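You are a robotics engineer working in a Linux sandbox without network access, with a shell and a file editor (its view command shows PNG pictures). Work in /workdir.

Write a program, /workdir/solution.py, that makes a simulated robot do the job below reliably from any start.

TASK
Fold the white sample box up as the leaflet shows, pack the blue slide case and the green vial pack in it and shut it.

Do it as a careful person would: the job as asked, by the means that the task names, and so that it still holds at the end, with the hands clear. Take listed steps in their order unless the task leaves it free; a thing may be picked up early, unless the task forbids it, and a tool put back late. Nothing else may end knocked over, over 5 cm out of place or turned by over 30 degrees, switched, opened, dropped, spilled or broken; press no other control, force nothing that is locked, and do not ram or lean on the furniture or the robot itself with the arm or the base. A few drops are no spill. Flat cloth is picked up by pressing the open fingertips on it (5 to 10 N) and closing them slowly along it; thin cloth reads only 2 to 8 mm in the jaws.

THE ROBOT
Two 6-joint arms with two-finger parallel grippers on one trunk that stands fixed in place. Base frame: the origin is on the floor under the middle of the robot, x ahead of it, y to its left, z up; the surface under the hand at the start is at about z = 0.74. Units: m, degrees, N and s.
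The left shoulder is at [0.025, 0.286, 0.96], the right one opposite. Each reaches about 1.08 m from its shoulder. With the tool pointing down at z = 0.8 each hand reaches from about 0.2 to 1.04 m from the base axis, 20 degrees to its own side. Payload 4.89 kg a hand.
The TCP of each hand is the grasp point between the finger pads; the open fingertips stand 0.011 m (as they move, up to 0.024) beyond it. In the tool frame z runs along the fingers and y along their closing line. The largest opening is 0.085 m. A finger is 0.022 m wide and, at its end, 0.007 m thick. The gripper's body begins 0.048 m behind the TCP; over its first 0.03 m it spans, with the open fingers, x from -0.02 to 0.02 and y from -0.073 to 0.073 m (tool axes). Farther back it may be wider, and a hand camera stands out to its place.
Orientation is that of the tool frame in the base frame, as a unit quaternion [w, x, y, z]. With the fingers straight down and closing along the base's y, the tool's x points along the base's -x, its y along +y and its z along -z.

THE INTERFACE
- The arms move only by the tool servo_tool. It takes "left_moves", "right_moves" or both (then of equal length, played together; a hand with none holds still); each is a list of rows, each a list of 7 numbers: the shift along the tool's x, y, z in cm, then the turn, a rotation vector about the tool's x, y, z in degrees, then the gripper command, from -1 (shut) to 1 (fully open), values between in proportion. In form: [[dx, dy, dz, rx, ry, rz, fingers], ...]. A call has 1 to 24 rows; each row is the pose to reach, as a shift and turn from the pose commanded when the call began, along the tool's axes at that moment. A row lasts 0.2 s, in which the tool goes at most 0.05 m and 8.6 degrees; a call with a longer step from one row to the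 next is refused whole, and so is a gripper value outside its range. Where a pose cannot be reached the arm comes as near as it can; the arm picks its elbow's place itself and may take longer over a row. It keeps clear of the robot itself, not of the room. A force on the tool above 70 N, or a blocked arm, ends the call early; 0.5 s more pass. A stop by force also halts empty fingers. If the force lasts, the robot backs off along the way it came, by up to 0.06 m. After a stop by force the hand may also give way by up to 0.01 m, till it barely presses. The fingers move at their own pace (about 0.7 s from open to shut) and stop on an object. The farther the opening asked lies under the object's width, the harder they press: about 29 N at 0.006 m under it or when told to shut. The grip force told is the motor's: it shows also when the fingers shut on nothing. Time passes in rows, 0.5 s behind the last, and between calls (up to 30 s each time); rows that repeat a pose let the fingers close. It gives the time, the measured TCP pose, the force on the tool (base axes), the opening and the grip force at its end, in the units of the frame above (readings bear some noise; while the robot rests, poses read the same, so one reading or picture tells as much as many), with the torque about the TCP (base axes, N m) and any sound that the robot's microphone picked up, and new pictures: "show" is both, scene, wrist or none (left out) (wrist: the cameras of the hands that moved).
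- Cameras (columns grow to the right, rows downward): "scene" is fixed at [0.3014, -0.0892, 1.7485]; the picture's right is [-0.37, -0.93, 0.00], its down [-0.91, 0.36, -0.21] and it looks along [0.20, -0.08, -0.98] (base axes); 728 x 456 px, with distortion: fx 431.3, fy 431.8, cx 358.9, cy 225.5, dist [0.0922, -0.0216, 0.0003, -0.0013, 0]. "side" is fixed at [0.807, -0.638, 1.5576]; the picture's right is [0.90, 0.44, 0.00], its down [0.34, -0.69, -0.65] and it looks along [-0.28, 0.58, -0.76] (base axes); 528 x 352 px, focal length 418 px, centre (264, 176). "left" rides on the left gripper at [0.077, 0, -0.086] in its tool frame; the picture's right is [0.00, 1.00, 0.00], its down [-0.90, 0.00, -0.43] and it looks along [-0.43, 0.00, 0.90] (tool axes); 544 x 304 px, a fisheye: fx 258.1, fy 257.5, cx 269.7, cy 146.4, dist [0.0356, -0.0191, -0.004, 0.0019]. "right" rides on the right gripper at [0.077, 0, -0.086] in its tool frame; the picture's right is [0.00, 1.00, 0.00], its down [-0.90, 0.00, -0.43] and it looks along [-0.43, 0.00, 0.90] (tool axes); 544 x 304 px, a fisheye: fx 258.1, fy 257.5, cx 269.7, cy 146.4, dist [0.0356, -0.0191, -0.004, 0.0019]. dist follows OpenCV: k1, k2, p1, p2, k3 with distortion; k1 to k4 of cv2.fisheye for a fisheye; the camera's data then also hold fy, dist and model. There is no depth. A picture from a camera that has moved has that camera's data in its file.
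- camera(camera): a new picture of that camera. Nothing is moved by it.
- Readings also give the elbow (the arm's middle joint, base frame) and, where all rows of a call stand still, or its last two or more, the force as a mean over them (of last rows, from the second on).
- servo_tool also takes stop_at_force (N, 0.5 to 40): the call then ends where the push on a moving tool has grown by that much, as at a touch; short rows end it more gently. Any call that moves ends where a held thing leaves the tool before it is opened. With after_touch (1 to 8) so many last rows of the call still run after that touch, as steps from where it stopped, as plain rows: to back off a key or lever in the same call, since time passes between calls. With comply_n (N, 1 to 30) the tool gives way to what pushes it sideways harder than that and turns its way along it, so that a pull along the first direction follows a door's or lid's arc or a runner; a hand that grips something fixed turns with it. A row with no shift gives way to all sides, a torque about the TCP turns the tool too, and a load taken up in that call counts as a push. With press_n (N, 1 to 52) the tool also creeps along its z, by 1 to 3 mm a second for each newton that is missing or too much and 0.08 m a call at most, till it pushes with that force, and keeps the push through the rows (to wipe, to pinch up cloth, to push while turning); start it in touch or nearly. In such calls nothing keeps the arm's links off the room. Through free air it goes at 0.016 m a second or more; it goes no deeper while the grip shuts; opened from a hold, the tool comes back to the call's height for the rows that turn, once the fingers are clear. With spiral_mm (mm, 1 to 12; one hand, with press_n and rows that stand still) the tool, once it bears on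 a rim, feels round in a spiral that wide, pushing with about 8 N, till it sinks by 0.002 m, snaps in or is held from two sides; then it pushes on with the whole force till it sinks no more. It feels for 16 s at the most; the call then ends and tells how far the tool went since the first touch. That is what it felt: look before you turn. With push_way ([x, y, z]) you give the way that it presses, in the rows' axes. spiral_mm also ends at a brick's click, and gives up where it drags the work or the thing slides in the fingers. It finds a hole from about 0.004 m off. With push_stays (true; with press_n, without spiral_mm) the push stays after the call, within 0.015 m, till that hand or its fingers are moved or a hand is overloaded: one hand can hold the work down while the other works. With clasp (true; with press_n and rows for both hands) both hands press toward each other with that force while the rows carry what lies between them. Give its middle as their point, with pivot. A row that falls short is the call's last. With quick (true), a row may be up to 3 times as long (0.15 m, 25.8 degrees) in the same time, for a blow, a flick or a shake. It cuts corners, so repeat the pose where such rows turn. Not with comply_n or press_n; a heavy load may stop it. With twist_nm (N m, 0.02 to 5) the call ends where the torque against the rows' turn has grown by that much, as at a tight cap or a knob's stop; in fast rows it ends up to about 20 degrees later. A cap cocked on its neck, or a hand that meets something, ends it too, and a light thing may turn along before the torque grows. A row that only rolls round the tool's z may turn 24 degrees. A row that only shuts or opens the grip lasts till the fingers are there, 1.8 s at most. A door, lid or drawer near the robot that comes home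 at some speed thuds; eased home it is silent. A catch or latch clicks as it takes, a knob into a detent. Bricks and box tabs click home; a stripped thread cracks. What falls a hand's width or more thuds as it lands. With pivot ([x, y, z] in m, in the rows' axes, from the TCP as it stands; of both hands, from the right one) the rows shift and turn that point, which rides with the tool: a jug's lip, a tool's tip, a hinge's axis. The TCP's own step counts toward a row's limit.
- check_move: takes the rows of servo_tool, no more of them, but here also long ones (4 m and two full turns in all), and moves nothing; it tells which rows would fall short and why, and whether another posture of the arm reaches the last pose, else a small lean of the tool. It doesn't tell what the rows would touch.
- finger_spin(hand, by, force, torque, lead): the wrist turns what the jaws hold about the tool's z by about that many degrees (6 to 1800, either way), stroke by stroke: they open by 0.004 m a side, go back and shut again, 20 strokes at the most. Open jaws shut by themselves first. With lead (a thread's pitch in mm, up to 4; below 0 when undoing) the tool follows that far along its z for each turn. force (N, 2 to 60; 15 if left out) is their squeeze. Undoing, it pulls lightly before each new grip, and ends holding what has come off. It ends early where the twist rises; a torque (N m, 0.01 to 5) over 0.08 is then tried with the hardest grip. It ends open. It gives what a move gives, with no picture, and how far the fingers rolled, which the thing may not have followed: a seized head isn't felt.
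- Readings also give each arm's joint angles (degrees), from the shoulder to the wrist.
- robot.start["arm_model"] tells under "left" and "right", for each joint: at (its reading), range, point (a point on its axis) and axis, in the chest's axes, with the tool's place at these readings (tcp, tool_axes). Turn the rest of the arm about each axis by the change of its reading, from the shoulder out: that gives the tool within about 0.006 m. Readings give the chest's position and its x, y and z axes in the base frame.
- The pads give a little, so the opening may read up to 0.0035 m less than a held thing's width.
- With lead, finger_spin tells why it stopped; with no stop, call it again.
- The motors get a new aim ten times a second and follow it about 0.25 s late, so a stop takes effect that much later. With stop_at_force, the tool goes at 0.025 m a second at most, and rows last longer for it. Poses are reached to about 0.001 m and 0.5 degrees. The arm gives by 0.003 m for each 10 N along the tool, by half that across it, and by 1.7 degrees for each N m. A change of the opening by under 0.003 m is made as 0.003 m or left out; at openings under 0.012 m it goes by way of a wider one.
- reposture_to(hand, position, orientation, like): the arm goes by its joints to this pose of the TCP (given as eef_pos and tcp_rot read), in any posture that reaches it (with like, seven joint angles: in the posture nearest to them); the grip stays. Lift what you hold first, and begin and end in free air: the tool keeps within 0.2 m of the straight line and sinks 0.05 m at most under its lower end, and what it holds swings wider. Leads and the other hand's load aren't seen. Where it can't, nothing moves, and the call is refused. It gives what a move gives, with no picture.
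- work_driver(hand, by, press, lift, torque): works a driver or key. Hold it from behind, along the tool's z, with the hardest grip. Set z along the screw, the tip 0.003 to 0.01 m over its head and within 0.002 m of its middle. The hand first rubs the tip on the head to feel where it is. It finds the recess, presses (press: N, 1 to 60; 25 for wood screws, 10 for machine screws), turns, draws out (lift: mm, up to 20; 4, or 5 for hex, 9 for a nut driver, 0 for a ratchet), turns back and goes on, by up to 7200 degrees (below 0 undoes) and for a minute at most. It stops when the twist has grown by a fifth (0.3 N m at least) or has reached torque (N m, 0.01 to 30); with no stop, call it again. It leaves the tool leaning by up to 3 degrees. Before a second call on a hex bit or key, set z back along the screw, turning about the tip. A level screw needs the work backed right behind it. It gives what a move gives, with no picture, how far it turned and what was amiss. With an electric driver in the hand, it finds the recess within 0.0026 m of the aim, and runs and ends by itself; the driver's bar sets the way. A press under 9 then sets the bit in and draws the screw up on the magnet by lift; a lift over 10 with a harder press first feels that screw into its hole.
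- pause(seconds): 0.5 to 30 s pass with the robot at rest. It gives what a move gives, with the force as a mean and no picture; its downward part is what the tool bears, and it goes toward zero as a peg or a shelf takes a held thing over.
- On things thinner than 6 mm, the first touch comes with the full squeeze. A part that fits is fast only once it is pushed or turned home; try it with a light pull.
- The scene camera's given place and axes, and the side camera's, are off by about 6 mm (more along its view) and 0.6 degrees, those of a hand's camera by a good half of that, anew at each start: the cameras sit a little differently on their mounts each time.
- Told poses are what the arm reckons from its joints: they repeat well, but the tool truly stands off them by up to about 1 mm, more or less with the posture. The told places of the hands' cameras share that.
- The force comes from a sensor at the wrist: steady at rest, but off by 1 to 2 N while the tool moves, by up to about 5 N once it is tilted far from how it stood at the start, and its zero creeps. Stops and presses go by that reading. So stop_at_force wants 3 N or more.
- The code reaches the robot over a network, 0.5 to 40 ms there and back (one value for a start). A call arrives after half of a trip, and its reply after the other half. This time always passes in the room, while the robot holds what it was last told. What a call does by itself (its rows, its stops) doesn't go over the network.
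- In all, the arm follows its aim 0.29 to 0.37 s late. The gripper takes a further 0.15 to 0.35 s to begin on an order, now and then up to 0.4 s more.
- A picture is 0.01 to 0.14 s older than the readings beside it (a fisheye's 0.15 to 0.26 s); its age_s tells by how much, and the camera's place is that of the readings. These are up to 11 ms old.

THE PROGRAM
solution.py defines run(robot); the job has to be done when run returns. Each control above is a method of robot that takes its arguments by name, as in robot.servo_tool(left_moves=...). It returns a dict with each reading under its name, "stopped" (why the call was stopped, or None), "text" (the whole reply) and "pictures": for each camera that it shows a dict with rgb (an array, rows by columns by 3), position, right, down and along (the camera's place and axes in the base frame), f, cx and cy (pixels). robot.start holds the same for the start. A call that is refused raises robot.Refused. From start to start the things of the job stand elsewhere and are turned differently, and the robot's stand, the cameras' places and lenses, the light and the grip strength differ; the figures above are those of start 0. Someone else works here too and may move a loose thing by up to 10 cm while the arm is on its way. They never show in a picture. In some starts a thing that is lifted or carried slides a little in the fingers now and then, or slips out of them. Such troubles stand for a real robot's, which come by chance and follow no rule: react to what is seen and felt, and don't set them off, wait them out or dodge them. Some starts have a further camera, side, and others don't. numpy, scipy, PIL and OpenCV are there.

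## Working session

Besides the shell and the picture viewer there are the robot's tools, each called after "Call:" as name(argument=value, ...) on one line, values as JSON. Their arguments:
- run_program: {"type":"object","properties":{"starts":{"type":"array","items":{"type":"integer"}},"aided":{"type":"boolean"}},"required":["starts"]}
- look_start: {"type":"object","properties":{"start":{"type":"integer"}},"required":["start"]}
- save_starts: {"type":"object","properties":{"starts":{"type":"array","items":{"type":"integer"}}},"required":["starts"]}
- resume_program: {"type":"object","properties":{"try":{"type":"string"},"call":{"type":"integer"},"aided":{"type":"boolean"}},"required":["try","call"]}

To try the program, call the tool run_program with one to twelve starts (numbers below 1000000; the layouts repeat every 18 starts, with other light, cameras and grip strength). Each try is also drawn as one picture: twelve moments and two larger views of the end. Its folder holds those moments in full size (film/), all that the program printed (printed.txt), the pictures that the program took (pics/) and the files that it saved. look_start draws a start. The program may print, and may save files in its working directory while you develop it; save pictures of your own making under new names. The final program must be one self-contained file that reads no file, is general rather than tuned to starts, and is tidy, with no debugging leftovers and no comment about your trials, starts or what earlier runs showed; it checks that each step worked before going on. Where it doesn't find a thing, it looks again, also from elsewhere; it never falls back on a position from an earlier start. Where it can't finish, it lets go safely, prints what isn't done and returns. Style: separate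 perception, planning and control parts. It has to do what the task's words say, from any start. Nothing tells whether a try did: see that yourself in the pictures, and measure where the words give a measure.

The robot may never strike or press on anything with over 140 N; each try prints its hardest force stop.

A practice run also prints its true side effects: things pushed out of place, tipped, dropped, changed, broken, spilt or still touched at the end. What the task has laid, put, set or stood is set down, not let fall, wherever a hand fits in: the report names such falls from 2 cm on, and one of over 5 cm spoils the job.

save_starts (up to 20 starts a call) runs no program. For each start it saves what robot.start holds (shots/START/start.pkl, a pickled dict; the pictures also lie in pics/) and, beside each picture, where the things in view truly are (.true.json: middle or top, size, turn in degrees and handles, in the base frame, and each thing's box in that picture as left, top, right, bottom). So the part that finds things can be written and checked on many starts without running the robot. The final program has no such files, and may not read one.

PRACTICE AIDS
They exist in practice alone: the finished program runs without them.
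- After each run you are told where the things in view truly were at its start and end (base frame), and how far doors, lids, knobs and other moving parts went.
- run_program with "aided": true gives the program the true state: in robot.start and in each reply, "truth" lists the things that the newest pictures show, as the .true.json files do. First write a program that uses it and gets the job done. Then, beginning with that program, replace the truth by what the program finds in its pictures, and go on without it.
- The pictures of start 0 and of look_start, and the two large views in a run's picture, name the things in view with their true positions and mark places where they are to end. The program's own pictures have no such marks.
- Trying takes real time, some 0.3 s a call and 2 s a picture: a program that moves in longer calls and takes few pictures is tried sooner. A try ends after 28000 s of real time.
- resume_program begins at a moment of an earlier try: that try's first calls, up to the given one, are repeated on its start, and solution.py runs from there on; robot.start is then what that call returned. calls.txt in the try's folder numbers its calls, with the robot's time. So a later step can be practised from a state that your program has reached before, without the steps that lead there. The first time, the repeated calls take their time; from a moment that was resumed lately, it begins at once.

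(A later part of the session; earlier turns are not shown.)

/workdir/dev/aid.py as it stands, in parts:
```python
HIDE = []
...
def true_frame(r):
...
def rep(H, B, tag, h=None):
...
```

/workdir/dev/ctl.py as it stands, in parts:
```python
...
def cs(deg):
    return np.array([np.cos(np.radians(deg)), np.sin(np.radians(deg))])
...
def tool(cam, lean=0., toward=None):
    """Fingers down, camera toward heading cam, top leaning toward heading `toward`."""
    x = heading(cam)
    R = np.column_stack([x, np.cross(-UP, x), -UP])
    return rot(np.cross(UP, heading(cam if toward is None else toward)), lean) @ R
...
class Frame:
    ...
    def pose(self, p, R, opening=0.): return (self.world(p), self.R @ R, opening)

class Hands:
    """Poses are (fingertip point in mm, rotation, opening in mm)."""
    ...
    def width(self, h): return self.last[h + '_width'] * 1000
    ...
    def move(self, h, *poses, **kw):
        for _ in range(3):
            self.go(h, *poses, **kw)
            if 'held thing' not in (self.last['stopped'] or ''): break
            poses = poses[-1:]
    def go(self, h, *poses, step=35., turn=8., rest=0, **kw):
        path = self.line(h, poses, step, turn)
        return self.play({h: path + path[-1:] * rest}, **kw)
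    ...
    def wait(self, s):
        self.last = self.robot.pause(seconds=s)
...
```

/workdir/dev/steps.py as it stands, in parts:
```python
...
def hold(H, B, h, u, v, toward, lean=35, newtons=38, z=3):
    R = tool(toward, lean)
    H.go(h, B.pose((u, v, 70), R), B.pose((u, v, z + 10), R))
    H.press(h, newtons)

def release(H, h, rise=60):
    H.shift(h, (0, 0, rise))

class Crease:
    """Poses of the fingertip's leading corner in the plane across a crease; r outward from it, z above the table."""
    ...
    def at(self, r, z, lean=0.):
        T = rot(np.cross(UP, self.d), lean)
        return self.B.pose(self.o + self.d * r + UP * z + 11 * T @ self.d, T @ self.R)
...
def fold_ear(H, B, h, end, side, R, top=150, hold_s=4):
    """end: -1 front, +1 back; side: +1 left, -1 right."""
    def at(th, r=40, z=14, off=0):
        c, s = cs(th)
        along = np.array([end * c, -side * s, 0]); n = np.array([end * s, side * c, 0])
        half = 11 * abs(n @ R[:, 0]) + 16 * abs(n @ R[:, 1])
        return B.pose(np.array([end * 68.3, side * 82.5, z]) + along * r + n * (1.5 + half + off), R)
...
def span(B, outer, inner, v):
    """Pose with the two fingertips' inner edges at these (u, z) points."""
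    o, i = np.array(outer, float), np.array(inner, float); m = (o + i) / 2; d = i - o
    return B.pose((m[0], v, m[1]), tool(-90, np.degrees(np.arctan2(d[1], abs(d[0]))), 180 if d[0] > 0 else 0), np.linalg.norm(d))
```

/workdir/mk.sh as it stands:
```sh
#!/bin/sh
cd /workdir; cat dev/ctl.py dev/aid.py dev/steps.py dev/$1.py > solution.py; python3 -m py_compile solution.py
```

```bash
cd /workdir && for f in e7 e9 e10 e11 e12 e13; do echo "#### $f"; cat dev/$f.py; done; cat dev/cam.py 2>/dev/null || cat cam.py
```

```text
#### e7
def run(robot):
    H = Hands(robot); B = true_frame(robot.start)
    RL = tool(-90)
    H.both([B.pose((50, 60, 260), RL)], [B.pose((300, -50, 200), tool(0, 35))], show='both')
    B = true_frame(H.last)
    H.go('left', B.pose((-60, 100, 120), RL))
    hold(H, B, 'right', 25, 0, 0); rep(H, B, 'hold', 'right')
    fold_panel(H, 'left', Crease(B, (-10, 81.4), 90, 48.6, RL), 138)
    H.go('left', B.pose((-60, 100, 80), RL), B.pose((-60, -100, 80), RL))
    fold_panel(H, 'left', Crease(B, (-10, -81.4), -90, 48.6, RL), 138)
    fold_ear(H, B, 'left', -1, -1, RL)
    fold_ear(H, B, 'left', -1, 1, RL)
    H.go('left', B.pose((-200, 0, 100), tool(180)))
    rep(H, B, 'end')
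#### e9
def run(robot):
    H = Hands(robot); B = true_frame(robot.start); h = 'left'
    C = Crease(B, (-122, 0), 180, 51, tool(180))
    pry(H, h, C, angles=(3, 10, 19, 28, 37, 46), want=13)
    L = C.length
    H.wait(2); rep(H, B, 'held', h)
    H.go(h, C.on(42, L + 2), C.at(L + 8, 0.6 * L), C.at(L + 12, 12, 30), show='both'); rep(H, B, 'rest', h)
    C = Crease(B, (-71.8, 0), 180, 101.2, tool(180)); L = C.length
    for a in (10, 20, 30, 42, 54, 66, 78, 90):
        H.go(h, C.on(a, np.interp(a, [10, 30, 60, 90], [97, 93, 88, 85]), np.interp(a, [10, 30, 90], [6, 8, 0]), np.interp(a, [30, 90], [30, 10])), step=10); rep(H, B, f'up {a}', h)
    H.wait(2); rep(H, B, 'up', h)
    H.go(h, C.at(30, 80), C.at(95, 75), show='both'); rep(H, B, 'free', h)
#### e10
def span(B, outer, inner, v=-30):
    """Pose with the two fingertips' inner edges at these (u, z) points."""
    o, i = np.array(outer, float), np.array(inner, float); m = (o + i) / 2; d = i - o
    return B.pose((m[0], v, m[1]), tool(-90, np.degrees(np.arctan2(d[1], d[0])), 180), np.linalg.norm(d))

def run(robot):
    H = Hands(robot); B = true_frame(robot.start); h = 'left'
    R = tool(0, 30)
    release(H, 'right', 70)
    H.go('right', B.pose((20, -88, 75), R, 50), B.pose((20, -88, 16), R, 50))
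    H.move('right', B.pose((20, -85, 16), R, 30), B.pose((20, -81.4, 16), R, 12), B.pose((20, -81.4, 16), R, 0), step=1.5, rest=3); rep(H, B, f'grip {H.width("right"):.1f}', 'right')
    H.press('right', 15); rep(H, B, f'grip {H.width("right"):.1f}', 'right')
    H.go(h, span(B, (-215, 50), (-182, 85)), span(B, (-205, 22), (-172, 57)), span(B, (-153, 27), (-120, 62)), span(B, (-115, 42), (-82, 77)), span(B, (-88, 46), (-55, 82)))
    path = [((-77, 42), (-43, 77)), ((-76, 30), (-39, 66)), ((-75, 22), (-38, 56)), ((-75, 19), (-40, 47)), ((-74.5, 20), (-45, 38)), ((-74, 22), (-52, 32)), ((-73.5, 24), (-57, 28))]
    H.move(h, *[span(B, *a) for a in path], step=4, turn=3, rest=2); rep(H, B, f'rolled w {H.width(h):.1f}', h)
    H.move(h, B.pose((-68.5, -30, 24), tool(-90), 0), rest=4); rep(H, B, f'pinch w {H.width(h):.1f}', h)
    H.move('right', (*H.now('right')[:2], 30), rest=2); release(H, 'right', 70); rep(H, B, 'let go', 'right')
    R = tool(0, 20, 45)
    H.go('right', B.pose((-20, 60, 90), R), B.pose((-70, 60, 75), R), B.pose((-70, 60, 66), R), show='both'); rep(H, B, 'above', 'right')
    H.go('right', B.pose((-70, 60, 50), R), stop_at_force=4); rep(H, B, 'touch', 'right')
    for k in range(5):
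        H.shift('right', (0, 0, -3), rest=1); rep(H, B, 'push', 'right')
        print(H.last['text'].split('chest axes')[1][72:])
    H.go('right', B.pose((-70, 60, 75), R), B.pose((0, 60, 120), R), show='both'); rep(H, B, 'off', 'right')
    H.move(h, (*H.now(h)[:2], 30), rest=3); rep(H, B, 'open', h)
#### e11
def run(robot):
    H = Hands(robot); B = true_frame(robot.start); h = 'left'
    print(truth(robot.start)['inner wall'])
    for k in range(5):
        H.last = robot.servo_tool(right_moves=[[float(a) for a in H.aim['right'][1].T @ [0, 0, -0.3]] + [0, 0, 0, -1]] * 2); rep(H, B, 'push', 'right')
        print(H.last['text'].split('chest axes')[1][72:], H.force('left'))
        if H.force('right')[2] > 45: break
    print(truth(H.last)['inner wall'])
#### e12
def run(robot):
    H = Hands(robot); B = true_frame(robot.start); h = 'right'; R = tool(-90)
    release(H, h, 40)
    H.press('left', 20)
    H.go(h, B.pose((110, 60, 90), R)); B = true_frame(H.last); rep(H, B, 'start', h)
    fold_ear(H, B, h, 1, 1, R)
    fold_ear(H, B, h, 1, -1, R)
    H.go(h, B.pose((230, 0, 90), R))
    H.move('left', (*H.now('left')[:2], 30), rest=2); release(H, 'left', 70); rep(H, B, 'left off')
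    H.go('left', B.pose((60, 0, 100), tool(180, 25)), show='both'); B = true_frame(H.last)
    hold(H, B, 'left', 145, 0, 180, lean=25)
    fold_panel(H, h, Crease(B, (208, 77.1), 90, 40, R), 155)
    H.go(h, B.pose((220, -100, 70), R))
    fold_panel(H, h, Crease(B, (208, -77.1), -90, 40, R), 155)
    H.go(h, B.pose((300, 0, 70), tool(0)))
    fold_panel(H, h, Crease(B, (252.6, 0), 0, 40, tool(0)), 92, hold_s=2)
#### e13
def lid_point(beta, r):
    c, s = cs(beta); return (71.3 - r * c + 1.5 * s, 49.4 + r * s + 1.5 * c)

def run(robot):
    H = Hands(robot); B = true_frame(robot.start); h = 'right'
    release(H, 'left', 70)
    H.go('left', B.pose((-20, 0, 100), tool(180, 25)))
    hold(H, B, 'left', -20, 0, 180, lean=25, newtons=25)
    C = Crease(B, (71.6, 0), 0, 181, tool(0))
    HIDE.extend('Ls Rs Lfe Rfe fw wt iw'.split())
    def chain(bw, lid, r, flap=None):
        p = np.array([0, 1.5]) + 47.9 * cs(bw); a = bw + lid
        if flap is not None: p = p + 133.1 * cs(a); a += flap
        return p + r * cs(a) + 1.5 * cs(a - 90)
    H.go(h, C.at(225, 60, 35), C.at(215, 17, 35), C.at(196, 17, 35))
    H.go(h, *[C.at(*chain(a, a, 19, 50 + 0.3 * a), 35) for a in np.linspace(0, 22, 9)[1:]]); rep(H, B, 'raise', h)
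    H.wait(3); rep(H, B, 'raise', h)
    H.go(h, *[C.at(*chain(a, a, 19, 50), 35) for a in (16, 10)], C.at(225, 70, 40), C.at(215, 20, 45)); rep(H, B, 'rest', h)
    H.go(h, C.at(170, 20, 45)); rep(H, B, 'under', h)
    for a in ((16, 16, 110), (25, 25, 110), (35, 28, 100), (50, 28, 75), (70, 28, 60), (92, 25, 55)):
        p = chain(*a)
        H.go(h, C.at(p[0], p[1] - max(0, 45 - a[0] - a[1]) * 0.4, 45), step=10); rep(H, B, f'raise {a}', h)
    H.wait(3)
    H.go(h, C.at(30, 90, 45), C.at(100, 80, 45), C.at(140, 100, 45), show='both'); rep(H, B, 'raised', h)
    release(H, 'left', 80)
    F = Crease(B, (-73.3, 0), 180, 0, tool(180))
    H.go('left', F.at(15, 80, 45), F.at(10, 46, 45), F.at(0, 46, 45)); rep(H, B, 'stop', 'left')
    H.go(h, span(B, (215, 60), (178, 110), 0), span(B, (195, 40), (160, 90), 0), span(B, (150, 48), (115, 98), 0))
    for beta, low in ((90, (105, 53)), (70, (85, 48)), (55, (76, 42)), (44, (74.5, 37)), (34, (74.5, 33)), (24, (74.5, 30))):
        H.move(h, span(B, low, lid_point(beta, 55), 0), step=8, turn=5, rest=1); rep(H, B, f'beta {beta} w {H.width(h):.0f}', h)
    H.go('left', F.at(22, 50, 30), F.at(28, 72, 0), show='both'); rep(H, B, 'ready', 'left')
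    for r, z in ((15, 72), (9, 63), (3, 56), (-5, 56), (-12.5, 56)):
        H.go('left', F.at(r, z), step=4); rep(H, B, f'tuck', 'left')
    for beta in (17, 10):
        H.move(h, span(B, (74.5, 25), lid_point(beta, 55), 0), step=2, turn=2, rest=1); rep(H, B, f'beta {beta} w {H.width(h):.0f}', h)
    H.go('left', F.at(10, 58), F.at(10, 100), show='both'); rep(H, B, 'left off', 'left')
    H.go('left', F.at(-45, 100), F.at(-45, 75)); 
    H.go('left', F.at(-45, 48), stop_at_force=12); rep(H, B, 'pressed', 'left')
    H.wait(3)
    H.move(h, span(B, (95, 35), (30, 85), 0), span(B, (150, 80), (85, 130), 0)); rep(H, B, 'right off', h)
    H.go('left', F.at(-45, 100), F.at(40, 160), show='both'); rep(H, B, 'left off', 'left')
    H.wait(20); rep(H, B, 'end', 'left')
import numpy as np, cv2, json
def project(c, P):
    P = np.asarray(P, float) - np.asarray(c['position'])
    x, y, z = P @ np.asarray(c['right']), P @ np.asarray(c['down']), P @ np.asarray(c['along'])
    fx, fy = c['f'], c.get('fy', c['f'])
    if c.get('model') == 'fisheye':
        r = np.hypot(x, y); th = np.arctan2(r, z); k = c['dist']; t2 = th * th
        s = th * (1 + t2 * (k[0] + t2 * (k[1] + t2 * (k[2] + t2 * k[3])))) / np.maximum(r, 1e-9)
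        a, b = x * s, y * s
    else:
        a, b = x / z, y / z
        if c.get('dist') is not None:
            k1, k2, p1, p2, k3 = c['dist']; r2 = a * a + b * b
            s = 1 + r2 * (k1 + r2 * (k2 + r2 * k3))
            a, b = a * s + 2 * p1 * a * b + p2 * (r2 + 2 * a * a), b * s + p1 * (r2 + 2 * b * b) + 2 * p2 * a * b
    return np.stack([c['cx'] + fx * a, c['cy'] + fy * b], -1)
def load(path):
    c = json.load(open(path + '.json')); c['rgb'] = cv2.imread(path + '.png')[..., ::-1].copy(); return c
def rectify(c, centre, yaw, ur, vr, res, z):
    u = np.arange(ur[0], ur[1], res); v = np.arange(vr[1], vr[0], -res)
    U, V = np.meshgrid(u, v); a = np.radians(yaw)
    P = np.stack([centre[0] + U * np.cos(a) - V * np.sin(a), centre[1] + U * np.sin(a) + V * np.cos(a), np.full_like(U, z)], -1)
    px = project(c, P).astype(np.float32)
    return cv2.remap(c['rgb'], px[..., 0], px[..., 1], cv2.INTER_CUBIC)
```

```bash
cd /workdir && ls runs runs/025_start3 runs/025_start3/* | head -80; cat runs/025_start3/printed.txt | tail -40; ls start0 start0/pics
```

```text
runs/025_start3/calls.txt
runs/025_start3/film.png
runs/025_start3/printed.txt
runs/025_start3/solution.py

runs:
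002_start0
003_start0
004_start0
005_start0
006_start0
007_start0
008_start3
009_start3
010_start3
011_start3
012_start3
013_start3
014_start3
015_start3
016_start3
017_start3
018_start3
019_start3
020_start3
021_start3
022_start3
023_start3
024_start3
025_start3

runs/025_start3:
calls.txt
film
film.png
pics
printed.txt
solution.py

runs/025_start3/film:
00_290s.png
01_308s.png
02_308s.png
03_324s.png
04_341s.png
05_344s.png
06_344s.png
07_354s.png
08_364s.png
09_384s.png
10_384s.png
11_384s.png

runs/025_start3/pics:
223_right.json
223_right.png
223_scene.json
223_scene.png
234_left.json
234_left.png
234_scene.json
234_scene.png
242_left.json
242_left.png
242_scene.json
242_scene.png
247_left.json
247_left.png
247_scene.json
247_scene.png
!! left 19.2 
302 raise: tip [219.7, -0.3, 125.2] F [2.6, 0.9, 0.8] | Lbe 83 Rbe 80 bw 22 lid 21 Lw 89 Rw 87 flap 60 | box [0, -2, 1] 0 t0
305 raise: tip [219.8, -0.1, 125.0] F [2.3, 0.9, 0.8] | Lbe 83 Rbe 80 bw 22 lid 21 Lw 89 Rw 87 flap 60 | box [0, -1, 1] 0 t0
308 rest: tip [294.6, 0.7, 13.0] F [1.0, 0.9, 0.8] | Lbe 83 Rbe 79 bw 6 lid 7 Lw 89 Rw 87 flap 50 | box [0, -1, 1] 0 t0
309 under: tip [250.2, 0.5, 12.9] F [1.2, 0.3, 0.4] | Lbe 83 Rbe 79 bw 6 lid 7 Lw 89 Rw 87 flap 50 | box [0, -1, 1] 0 t0
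311 raise (16, 16, 110): tip [220.0, 0.0, 59.2] F [1.8, 0.8, -0.1] | Lbe 83 Rbe 79 bw 17 lid 15 Lw 89 Rw 87 flap 50 | box [0, -1, 1] 0 t0
312 raise (25, 25, 110): tip [195.4, -0.2, 97.6] F [2.3, 0.3, -0.4] | Lbe 83 Rbe 80 bw 25 lid 24 Lw 89 Rw 87 flap 49 | box [0, -1, 1] 0 t0
314 raise (35, 28, 100): tip [166.0, 0.2, 109.9] F [2.2, 0.5, 0.6] | Lbe 83 Rbe 81 bw 26 lid 39 Lw 89 Rw 87 flap 49 | box [0, -1, 1] 0 t0
315 raise (50, 28, 75): tip [127.3, 0.1, 104.2] F [2.2, 1.5, 1.2] | Lbe 83 Rbe 81 bw 26 lid 61 Lw 89 Rw 87 flap 49 | box [0, -1, 1] 0 t0
317 raise (70, 28, 60): tip [90.4, 0.3, 99.7] F [5.0, -1.0, 2.3] | Lbe 90 Rbe 89 bw 28 lid 83 Lw 89 Rw 87 flap 49 | box [0, -1, 1] 0 t0
318 raise (92, 25, 55): tip [55.8, 1.0, 91.9] F [4.7, 2.2, 2.0] | Lbe 152 Rbe 153 bw 41 lid 89 Lw 105 Rw 104 flap 48 | box [-5, 1, 1] 1 t0
324 raised: tip [219.6, 0.2, 92.6] F [0.8, 0.5, 0.4] | Lbe 89 Rbe 89 bw 18 lid 47 Lw 89 Rw 87 flap 47 | box [-5, 1, 1] 1 t0
326 stop: tip [-80.6, -0.2, 38.0] F [-0.3, 1.0, 1.8] | Lbe 89 Rbe 89 bw 17 lid 46 Lw 89 Rw 87 flap 47 | box [1, -1, 1] 1 t0
333 beta 90 w 62: tip [89.7, 1.0, 80.0] F [4.2, 0.9, 1.9] | Lbe 98 Rbe 97 bw 36 lid 79 Lw 89 Rw 87 flap 47 | box [0, 0, 2] 1 t1
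335 beta 70 w 67: tip [76.1, 1.8, 78.6] F [20.3, 1.7, 10.8] | Lbe 109 Rbe 108 bw 39 lid 77 Lw 89 Rw 87 flap 47 | box [-7, 1, 1] 1 t0
337 beta 55 w 67: tip [60.1, 1.1, 70.4] F [4.6, 1.2, 3.6] | Lbe 160 Rbe 162 bw 64 lid 71 Lw 99 Rw 98 flap 47 | box [-1, 0, 1] 1 t0
339 beta 44 w 68: tip [55.1, 0.8, 64.5] F [3.3, 0.4, 3.4] | Lbe 168 Rbe 170 bw 68 lid 76 Lw 99 Rw 97 flap 47 | box [-1, 0, 2] 1 t0
341 beta 34 w 72: tip [51.8, 0.8, 58.4] F [3.6, -0.8, 3.4] | Lbe 170 Rbe 172 bw 70 lid 81 Lw 98 Rw 97 flap 47 | box [0, 0, 2] 1 t0
342 beta 24 w 72: tip [49.7, 0.9, 54.0] F [2.0, -0.7, 5.7] | Lbe 172 Rbe 172 bw 72 lid 86 Lw 98 Rw 98 flap 47 | box [0, 0, 1] 1 t0
344 ready: tip [-111.7, -0.4, 72.2] F [0.2, 0.6, 0.0] | Lbe 172 Rbe 172 bw 71 lid 87 Lw 98 Rw 98 flap 47 | box [0, 0, 1] 1 t0
346 tuck: tip [-98.1, -0.0, 71.6] F [-0.2, 0.2, 0.1] | Lbe 172 Rbe 172 bw 71 lid 87 Lw 98 Rw 98 flap 47 | box [-1, 0, 1] 1 t0
347 tuck: tip [-92.3, 0.1, 62.5] F [0.1, 0.5, 0.5] | Lbe 172 Rbe 172 bw 71 lid 87 Lw 98 Rw 98 flap 47 | box [-1, 0, 1] 1 t0
348 tuck: tip [-86.8, -0.7, 55.4] F [-0.2, 0.2, 0.4] | Lbe 172 Rbe 172 bw 71 lid 87 Lw 98 Rw 98 flap 47 | box [-1, 0, 1] 1 t0
349 tuck: tip [-80.0, 0.5, 55.1] F [-3.6, 0.8, 0.2] | Lbe 172 Rbe 172 bw 69 lid 88 Lw 98 Rw 98 flap 56 | box [-2, 0, 1] 1 t0
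350 tuck: tip [-73.1, 0.5, 54.5] F [-4.7, 0.9, 0.2] | Lbe 172 Rbe 172 bw 66 lid 88 Lw 98 Rw 97 flap 67 | box [-2, 0, 1] 1 t0
351 beta 17 w 73: tip [48.6, 1.0, 48.1] F [5.0, 0.7, 5.2] | Lbe 171 Rbe 172 bw 35 lid 114 Lw 97 Rw 97 flap 66 | box [-25, 0, 1] 1 t0
353 beta 10 w 70: tip [46.8, 1.0, 44.7] F [3.5, 0.7, 5.4] | Lbe 172 Rbe 172 bw 24 lid 123 Lw 97 Rw 97 flap 60 | box [-29, -1, 1] 1 t0
354 left off: tip [-94.0, 0.0, 99.5] F [-0.1, 0.4, -0.2] | Lbe 172 Rbe 172 bw 28 lid 122 Lw 98 Rw 98 flap 50 | box [-34, -1, 1] 1 t0
!! left 13.0 stopped in row 3 (right hand): the held thing left the tool; the comma
356 pressed: tip [-39.7, -0.2, 81.4] F [-0.1, 0.2, 0.2] | Lbe 172 Rbe 172 bw 33 lid 124 Lw 100 Rw 100 flap 50 | box [-35, 0, 1] 0 t0
362 right off: tip [118.9, 0.8, 106.7] F [0.6, 0.3, 0.0] | Lbe 172 Rbe 172 bw 37 lid 121 Lw 100 Rw 100 flap 50 | box [-35, 0, 1] 0 t0
364 left off: tip [-124.0, 0.1, 159.8] F [0.3, 0.1, 0.2] | Lbe 104 Rbe 104 bw 39 lid 77 Lw 90 Rw 87 flap 50 | box [-35, 0, 1] 0 t0
384 end: tip [-123.8, 0.0, 159.6] F [0.3, 0.4, 0.0] | Lbe 104 Rbe 104 bw 39 lid 77 Lw 89 Rw 87 flap 50 | box [-35, 0, 1] 0 t0
start0:
pics

start0/pics:
000_left.json
000_left.png
000_right.json
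000_right.png
000_scene.json
000_scene.png
000_side.json
000_side.png
```

View /workdir/start0/pics/000_scene.png

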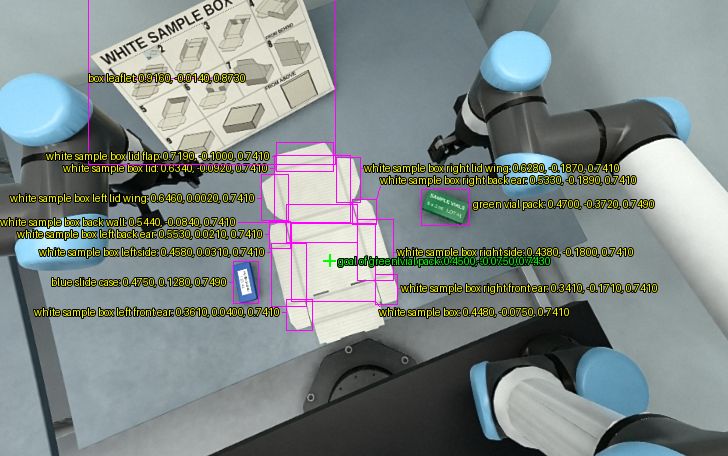

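View /workdir/runs/025_start3/film.png

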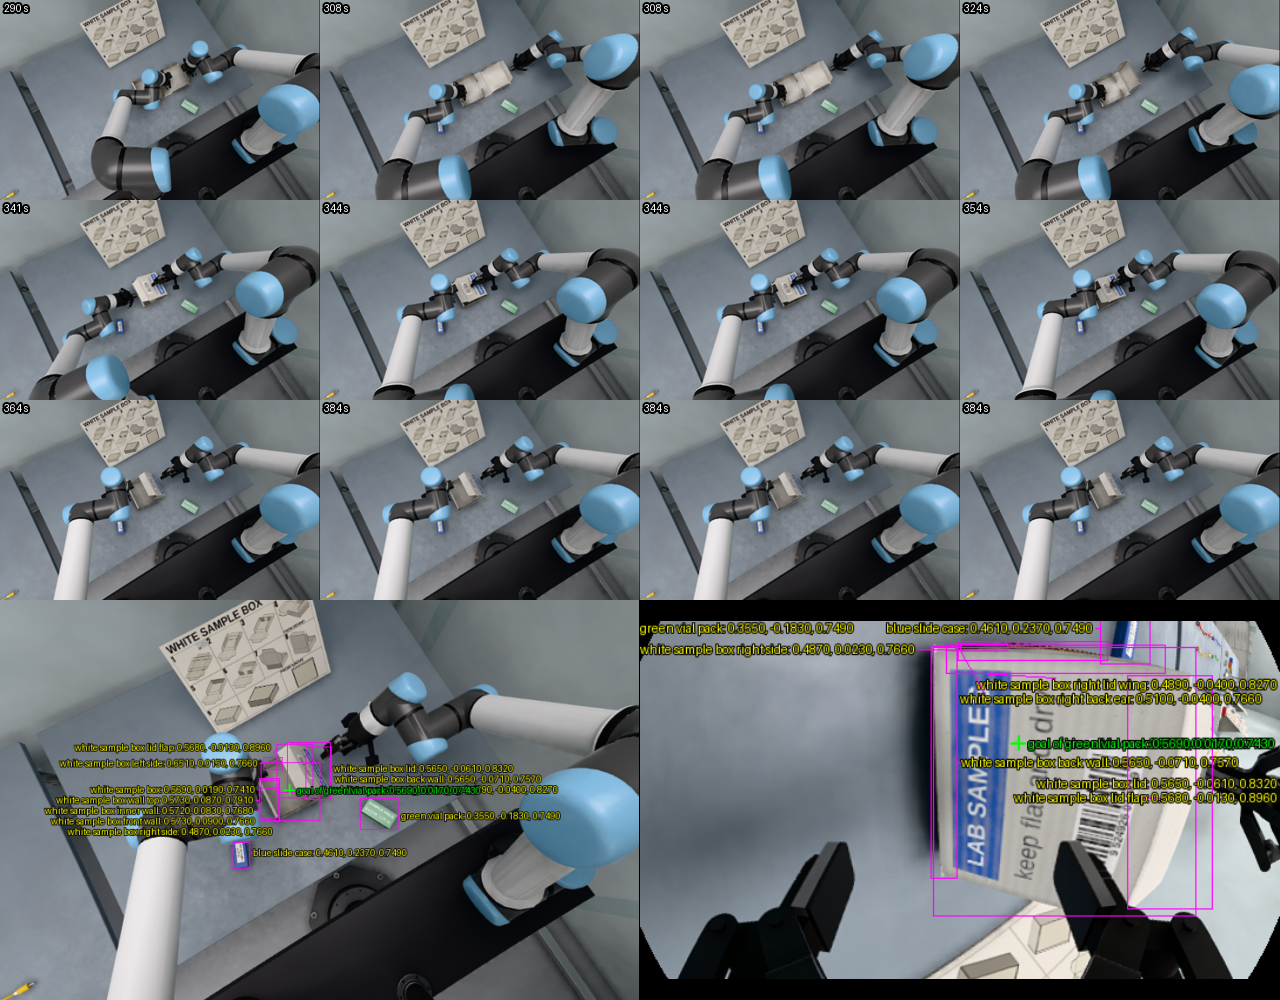

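View /workdir/dev/a.png

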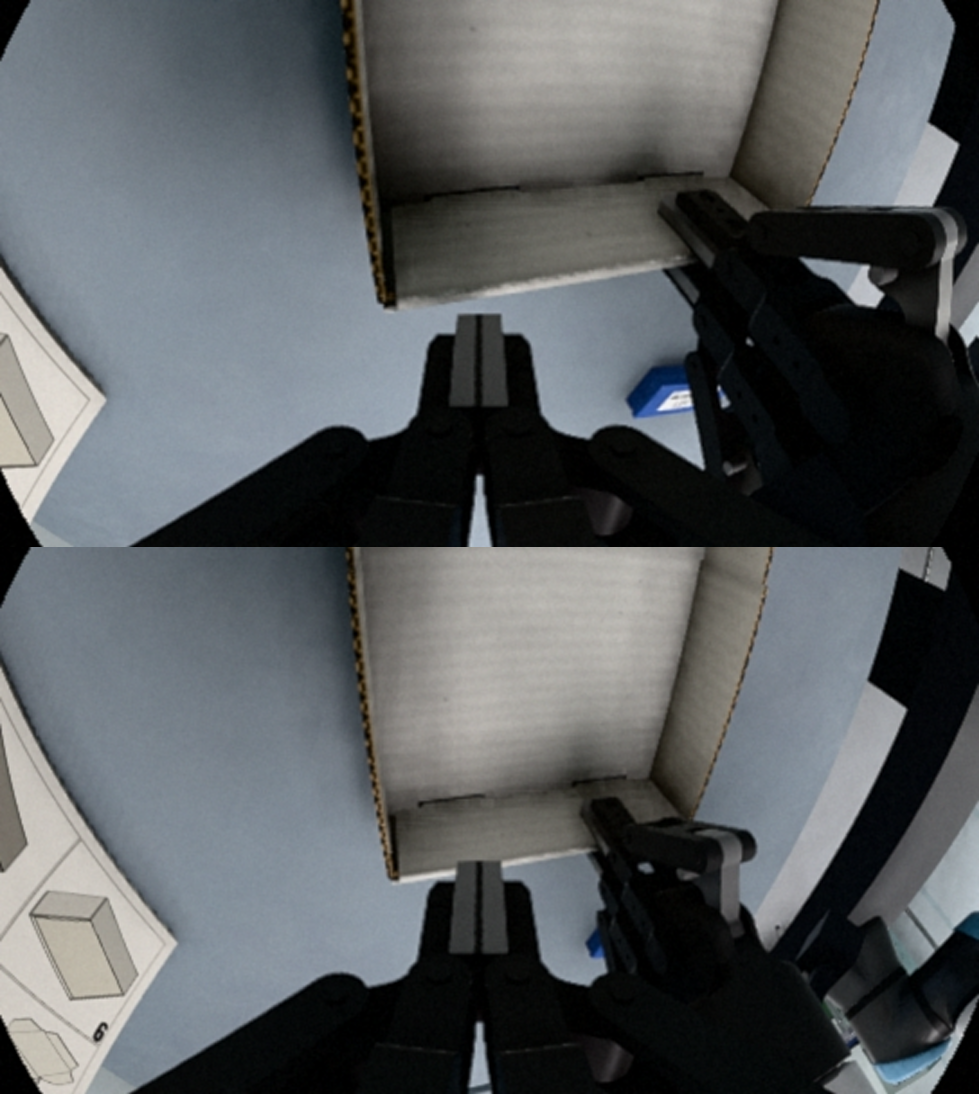

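```bash
cd /workdir && cat runs/023_start3/printed.txt | cut -c1-220; tail -70 runs/023_start3/calls.txt | cut -c1-110 | head -30
```

```text
!! right 19.6 
173 start: tip [110.1, 61.2, 89.8] F [-0.1, -0.1, 0.3] | Ls 89 Rs 90 Lfe 90 Lbe -1 fw 90 wt 73 iw 106 | box [0, 0, 1] -0 t0
183 ear held: tip [42.6, 45.6, 13.7] F [0.2, -0.4, 0.2] | Ls 89 Rs 90 Lfe 90 Lbe 145 fw 90 wt 73 iw 106 | box [0, 0, 1] -0 t0
186 ear free: tip [105.7, 58.3, 69.9] F [-0.2, -0.0, 0.2] | Ls 89 Rs 90 Lfe 90 Lbe 84 fw 90 wt 73 iw 106 | box [0, 0, 1] -0 t0
196 ear held: tip [46.0, -44.6, 14.7] F [12.1, 3.5, 2.7] | Ls 89 Rs 90 Lfe 90 Lbe 84 Rbe 138 fw 90 wt 73 iw 106 | box [-2, -1, 1] -0 t0
199 ear free: tip [105.9, -58.4, 70.6] F [-0.6, 0.1, 0.3] | Ls 89 Rs 90 Lfe 90 Lbe 83 Rbe 79 fw 90 wt 73 iw 106 | box [-1, -1, 1] -0 t0
!! left 16.6 
203 left off: | Ls 89 Rs 90 Lfe 90 Rbe 79 fw 90 wt 72 iw 106 | box [1, -1, 1] -0 t0
219 edge 39.4 r 34.6 z0 -0.2: tip [208.2, 127.5, 0.8] F [-0.5, 13.4, 0.6] | Ls 89 Rs 90 Lbe 83 Rbe 79 fw 90 wt 72 iw 106 Lw 2 | box [0, 1, 2] -0 t0
224 pried [13.2, 11.7, 11.3, 12.4, 11.2]: tip [208.7, 120.0, 23.7] F [0.9, 11.9, 3.2] | Ls 89 Rs 90 Lbe 83 Rbe 79 fw 90 wt 72 iw 106 Lw 37 | box [0, 1, 2] -0 t0
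225 rest: tip [208.2, 133.7, 2.0] F [-0.4, 0.4, 0.9] | Ls 89 Rs 90 Lbe 83 Rbe 79 fw 90 wt 72 iw 106 Lw 13 | box [0, 1, 2] -0 t0
235 folded: tip [207.8, 62.1, 15.9] F [-0.7, 1.1, 3.7] | Ls 89 Rs 90 Lbe 83 Rbe 79 fw 90 wt 72 iw 106 Lw 153 | box [0, 2, 2] -0 t0
238 let go: tip [207.9, 115.9, 69.7] F [-0.1, 0.3, 0.3] | Ls 89 Rs 90 Lbe 83 Rbe 79 fw 90 wt 72 iw 106 Lw 89 | box [0, 2, 2] -0 t0
249 edge 38.1 r 33.6 z0 0.2: tip [208.5, -126.2, 0.2] F [1.9, -12.6, 5.6] | Ls 89 Rs 90 Lbe 83 Rbe 79 fw 90 wt 72 iw 106 Lw 89 | box [1, 3, 2] -0 t0
254 pried [10.2, 9.2, 10.6, 12.1, 13.1]: tip [209.7, -118.0, 19.6] F [3.3, -14.4, 3.2] | Ls 89 Rs 90 Lbe 83 Rbe 79 fw 90 wt 72 iw 106 Lw 89 Rw 30 | box [0, 3, 1] 1 t0
255 rest: tip [208.0, -133.2, 2.1] F [-0.1, 0.1, 0.2] | Ls 89 Rs 90 Lbe 83 Rbe 79 fw 90 wt 72 iw 106 Lw 89 Rw 9 | box [0, 3, 2] 1 t0
266 folded: tip [207.2, -60.0, 16.5] F [-1.1, -0.1, 4.3] | Ls 89 Rs 90 Lbe 83 Rbe 79 fw 90 wt 72 iw 106 Lw 89 Rw 149 | box [1, 3, 2] 1 t0
269 let go: tip [207.2, -114.3, 69.6] F [-0.5, 0.1, 0.3] | Ls 89 Rs 90 Lbe 83 Rbe 79 fw 90 wt 72 iw 106 Lw 89 Rw 87 | box [1, 3, 2] 1 t0
278 edge 40.6 r 36.5 z0 -0.2: tip [304.2, 0.5, 0.3] F [14.5, 1.2, 2.1] | Ls 89 Rs 90 Lbe 83 Rbe 79 fw 90 wt 72 iw 106 Lw 89 Rw 87 | box [1, 3, 2] 1 t0
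283 pried [14.3, 12.6, 10.8, 12.8, 14.2]: tip [296.3, 0.1, 24.5] F [13.5, -0.1, 5.9] | Ls 89 Rs 90 Lbe 83 Rbe 79 fw 90 wt 72 iw 106 Lw 89 Rw 87 flap 37 | box [0, 3, 2] 1 t0
284 rest: tip [309.5, -0.2, 2.2] F [-0.8, 0.0, 0.3] | Ls 89 Rs 90 Lbe 83 Rbe 79 fw 90 wt 72 iw 106 Lw 89 Rw 87 flap 13 | box [0, 3, 2] 1 t0
290 folded: tip [265.3, 0.2, 30.8] F [2.9, 0.2, 1.8] | Ls 89 Rs 90 Lbe 83 Rbe 79 fw 90 wt 72 iw 106 Lw 89 Rw 87 flap 91 | box [0, 3, 2] 1 t0
292 let go: tip [292.2, -0.5, 69.5] F [-0.2, 0.1, 0.1] | Ls 89 Rs 90 Lbe 83 Rbe 79 fw 90 wt 72 iw 106 Lw 89 Rw 87 flap 50 | box [0, 3, 2] 1 t0
94 162.4 s servo_tool
95 163.5 s servo_tool
96 164.5 s servo_tool
97 165.5 s servo_tool
98 166.5 s servo_tool
99 167.5 s servo_tool
100 168.6 s servo_tool
101 170.2 s servo_tool
102 173.2 s servo_tool
103 174.6 s servo_tool
104 178.3 s servo_tool
105 182.8 s pause
106 185.6 s servo_tool
107 187.6 s servo_tool
108 191.2 s servo_tool
109 195.8 s pause
110 198.6 s servo_tool
111 200.0 s servo_tool
112 201.6 s servo_tool
113 202.7 s servo_tool
114 205.7 s servo_tool
115 208.2 s servo_tool
116 209.8 s servo_tool
117 212.5 s servo_tool
118 213.9 s servo_tool
119 215.4 s servo_tool
120 216.6 s servo_tool
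121 217.6 s servo_tool
122 218.6 s servo_tool
123 219.7 s servo_tool
```

```bash
cd /workdir && cat > dev/e14.py <<'EOF'
def chain(bw, lid, r, flap=None):
    p = np.array([0, 1.5]) + 47.9 * cs(bw); a = bw + lid
    if flap is not None: p = p + 133.1 * cs(a); a += flap
    return p + r * cs(a) + 1.5 * cs(a - 90)

def run(robot):
    H = Hands(robot); B = true_frame(robot.start); h = 'right'
    release(H, 'left', 70)
    H.go('left', B.pose((-25, 0, 100), tool(180, 35)))
    hold(H, B, 'left', -25, 0, 180, lean=35, newtons=25)
    R = tool(-90)
    H.go(h, B.pose((110, 60, 90), R))
    HIDE.extend('Lfe Rfe fw wt iw'.split())
    fold_ear(H, B, h, 1, 1, R, 166)
    fold_ear(H, B, h, 1, -1, R, 166)
    C = Crease(B, (71.6, 0), 0, 181, tool(0))
    H.go(h, C.at(225, 70, 35), C.at(215, 17, 35), C.at(196, 17, 35))
    for a, l in ((8, 7), (16, 10), (24, 12), (34, 12), (46, 12)):
        H.go(h, C.at(*chain(a, l, 19, 55), 35), step=8); rep(H, B, f'raise {a}', h)
    H.wait(3); rep(H, B, 'raise', h)
    H.go(h, *[C.at(*chain(a, 10, 19, 50), 35) for a in (36, 26, 16)], C.at(225, 70, 40), C.at(215, 20, 45), show='both'); rep(H, B, 'rest', h)
EOF
./mk.sh e14
```

```text
(no output)
```

Call:
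resume_program(try="023_start3", call=163, aided=true)

```text
start 3: the program ran to its end; ended at 345 s after 21 calls; force stops 0; side effects: sp box is still touched; sp box roll is still touched; picture: runs/026_start3/film.png
truly, at the start (base frame, m): white sample box middle [0.56, -0.013, 0.741], turned 177.0 degrees; blue slide case middle [0.461, 0.237, 0.749], turned 159.0 degrees; white sample box inside top [0.56, -0.015, 0.743], turned 177.0 degrees; green vial pack middle [0.355, -0.183, 0.749], turned -153.0 degrees; white sample box left lid wing middle [0.646, -0.206, 0.741], turned to 0.0 degrees (shut 90.0, open 0.0); white sample box inner wall middle [0.567, 0.137, 0.741], turned to 0.0 degrees (shut 90.0, open 0.0); white sample box lid middle [0.551, -0.199, 0.741], turned to 0.0 degrees (shut 90.0, open 0.0); white sample box lid flap middle [0.547, -0.285, 0.741], turned to 0.0 degrees (shut 90.0, open 0.0); white sample box wall top middle [0.566, 0.11, 0.741], turned to -0.0 degrees (shut 90.0, open 0.0); white sample box left back ear middle [0.66, -0.113, 0.741], turned to 0.0 degrees (shut 90.0, open 0.0); white sample box back wall middle [0.555, -0.109, 0.741], turned to -0.0 degrees (shut 90.0, open 0.0); white sample box front wall middle [0.564, 0.083, 0.741], turned to -0.0 degrees (shut 90.0, open 0.0); white sample box right lid wing middle [0.456, -0.197, 0.741], turned to 0.0 degrees (shut 90.0, open 0.0); white sample box left front ear middle [0.67, 0.079, 0.741], turned to -0.0 degrees (shut 90.0, open 0.0); white sample box right front ear middle [0.459, 0.089, 0.741], turned to -0.0 degrees (shut 90.0, open 0.0); white sample box left side middle [0.665, -0.018, 0.741], turned to -0.0 degrees (shut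 90.0, open 0.0)
truly, at the end (base frame, m): white sample box middle [0.567, -0.011, 0.741], turned 177.0 degrees; blue slide case middle [0.461, 0.237, 0.749], turned 159.0 degrees; white sample box inside top [0.567, -0.012, 0.743], turned 177.0 degrees; green vial pack middle [0.355, -0.183, 0.749], turned -153.0 degrees; white sample box front wall middle [0.571, 0.061, 0.766], turned to 89.5 degrees (shut 90.0, open 0.0); white sample box wall top middle [0.57, 0.058, 0.79], turned to 79.9 degrees (shut 90.0, open 0.0); white sample box lid flap middle [0.553, -0.266, 0.805], turned to 49.7 degrees (shut 90.0, open 0.0); white sample box left side middle [0.649, -0.015, 0.766], turned to 88.7 degrees (shut 90.0, open 0.0); white sample box right side middle [0.485, -0.006, 0.766], turned to 89.8 degrees (shut 90.0, open 0.0); white sample box left back ear middle [0.618, -0.079, 0.766], turned to 95.7 degrees (shut 90.0, open 0.0); white sample box right back ear middle [0.508, -0.074, 0.766], turned to 93.1 degrees (shut 90.0, open 0.0); white sample box back wall middle [0.561, -0.106, 0.748], turned to 14.6 degrees (shut 90.0, open 0.0); white sample box lid middle [0.557, -0.193, 0.77], turned to -0.0 degrees (shut 90.0, open 0.0); white sample box left lid wing middle [0.634, -0.196, 0.789], turned to 89.3 degrees (shut 90.0, open 0.0); white sample box right lid wing middle [0.479, -0.187, 0.789], turned to 87.0 degrees (shut 90.0, open 0.0); box leaflet middle [0.923, -0.081, 0.873], turned -88.0 degrees
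truly, parts that move: white sample box left lid wing turns from 90 (shut) to 0 (open) degrees: 0 at the start, 0 to 89.4 on the way, 89.3 at the end; white sample box inner wall turns from 90 (shut) to 0 (open) degrees: 0 at the start, 0 to 0 on the way, 0 at the end; white sample box lid turns from 90 (shut) to 0 (open) degrees: 0 at the start, -0.2 to 13.6 on the way, -0 at the end; white sample box lid flap turns from 90 (shut) to 0 (open) degrees: 0 at the start, 0 to 67.7 on the way, 49.7 at the end; white sample box wall top turns from 90 (shut) to 0 (open) degrees: -0 at the start, -0 to 79.9 on the way, 79.9 at the end; white sample box left back ear turns from 90 (shut) to 0 (open) degrees: 0 at the start, 0 to 163 on the way, 95.7 at the end; white sample box back wall turns from 90 (shut) to 0 (open) degrees: -0 at the start, -0.6 to 38.1 on the way, 14.6 at the end; white sample box front wall turns from 90 (shut) to 0 (open) degrees: -0 at the start, -0 to 89.7 on the way, 89.5 at the end
!! left 19.2 
310 ear held: tip [34.5, 57.6, 14.2] F [-0.1, -0.6, 0.4] | Ls 89 Rs 90 Lbe 163 Rbe 79 Lw 89 Rw 87 flap 50 | box [-5, -1, 2] 0 t0
313 ear free: tip [107.3, 59.1, 70.3] F [-0.3, 0.2, 0.2] | Ls 89 Rs 90 Lbe 96 Rbe 79 Lw 89 Rw 87 flap 50 | box [-5, -1, 2] 0 t0
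323 ear held: tip [33.9, -56.7, 14.2] F [-0.3, 0.8, 0.4] | Ls 89 Rs 90 Lbe 96 Rbe 159 Lw 89 Rw 87 flap 50 | box [-5, -1, 1] 0 t0
326 ear free: tip [107.6, -58.3, 70.0] F [-0.2, -0.2, -0.2] | Ls 89 Rs 90 Lbe 96 Rbe 93 Lw 89 Rw 87 flap 50 | box [-5, -1, 1] 0 t0
332 raise 8: tip [265.3, 0.4, 54.6] F [1.4, 0.8, 0.5] | Ls 89 Rs 90 Lbe 96 Rbe 93 bw 7 lid 6 Lw 89 Rw 87 flap 52 | box [-5, -1, 1] 0 t0
333 raise 16: tip [251.3, 0.3, 85.3] F [1.8, 0.5, 0.3] | Ls 89 Rs 90 Lbe 96 Rbe 93 bw 12 lid 11 Lw 89 Rw 87 flap 56 | box [-5, -1, 2] 0 t0
335 raise 24: tip [233.6, 0.1, 112.6] F [1.7, -0.3, 0.3] | Ls 89 Rs 90 Lbe 96 Rbe 93 bw 19 lid 14 Lw 89 Rw 87 flap 60 | box [-5, 0, 2] 0 t0
336 raise 34: tip [211.4, -0.0, 137.4] F [1.6, -0.2, 0.7] | Ls 89 Rs 90 Lbe 96 Rbe 93 bw 27 lid 14 Lw 89 Rw 87 flap 63 | box [-5, 0, 2] 0 t0
338 raise 46: tip [179.3, -0.1, 161.4] F [1.7, 0.4, 1.0] | Ls 89 Rs 90 Lbe 96 Rbe 93 bw 38 lid 13 Lw 89 Rw 87 flap 68 | box [-5, 0, 1] 0 t0
342 raise: tip [179.5, 0.1, 161.3] F [1.6, 0.3, 0.7] | Ls 89 Rs 90 Lbe 96 Rbe 93 bw 38 lid 13 Lw 89 Rw 87 flap 68 | box [-5, 0, 1] 0 t0
345 rest: tip [294.0, 0.2, 13.1] F [1.0, 0.3, 0.8] | Ls 89 Rs 90 Lbe 96 Rbe 93 bw 15 Lw 89 Rw 87 flap 50 | box [-5, 0, 1] 0 t0
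```

```bash
cd /workdir && tail -3 runs/026_start3/calls.txt; cat > dev/e15.py <<'EOF'
def chain(bw, lid, r, flap=None):
    p = np.array([0, 1.5]) + 47.9 * cs(bw); a = bw + lid
    if flap is not None: p = p + 133.1 * cs(a); a += flap
    return p + r * cs(a) + 1.5 * cs(a - 90)
def lid_point(beta, r):
    c, s = cs(beta); return (71.3 - r * c + 1.5 * s, 49.4 + r * s + 1.5 * c)

def run(robot):
    H = Hands(robot); B = true_frame(robot.start); h = 'right'
    HIDE.extend('Ls Rs Lfe Rfe fw wt iw'.split())
    C = Crease(B, (71.6, 0), 0, 181, tool(0))
    H.go(h, C.at(150, 22, 45)); rep(H, B, 'under', h)
    for a in ((25, 8, 95), (45, 10, 75), (70, 10, 55), (91, 10, 45)):
        p = chain(*a)
        H.go(h, C.at(p[0], p[1] - max(0, 45 - a[0] - a[1]) * 0.4, 45), step=10); rep(H, B, f'raise {a}', h)
    H.wait(4); rep(H, B, 'held', h)
    H.go(h, C.at(30, 90, 45), C.at(100, 70, 45), C.at(170, 70, 45), show='both'); rep(H, B, 'raised', h)
    release(H, 'left', 80); B = true_frame(H.last); rep(H, B, 'free', h)
    F = Crease(B, (-73.3, 0), 180, 0, tool(180))
    H.go('left', F.at(15, 80, 45), F.at(10, 46, 45), F.at(0, 46, 45)); rep(H, B, 'stop', 'left')
    H.go(h, span(B, (215, 60), (178, 110), 0), span(B, (185, 40), (150, 90), 0), span(B, (150, 48), (115, 98), 0)); rep(H, B, 'behind', h)
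    for beta, low in ((90, (105, 53)), (70, (85, 48)), (55, (76, 42)), (44, (74.5, 37)), (34, (74.5, 33)), (24, (74.5, 30))):
        H.move(h, span(B, low, lid_point(beta, 55), 0), step=8, turn=5, rest=1); rep(H, B, f'beta {beta} w {H.width(h):.0f}', h)
    H.go('left', F.at(22, 50, 30), F.at(28, 72, 0), show='both'); rep(H, B, 'ready', 'left')
EOF
./mk.sh e15
```

```text
182 338.2 s servo_tool
183 341.7 s pause
184 344.9 s servo_tool
```

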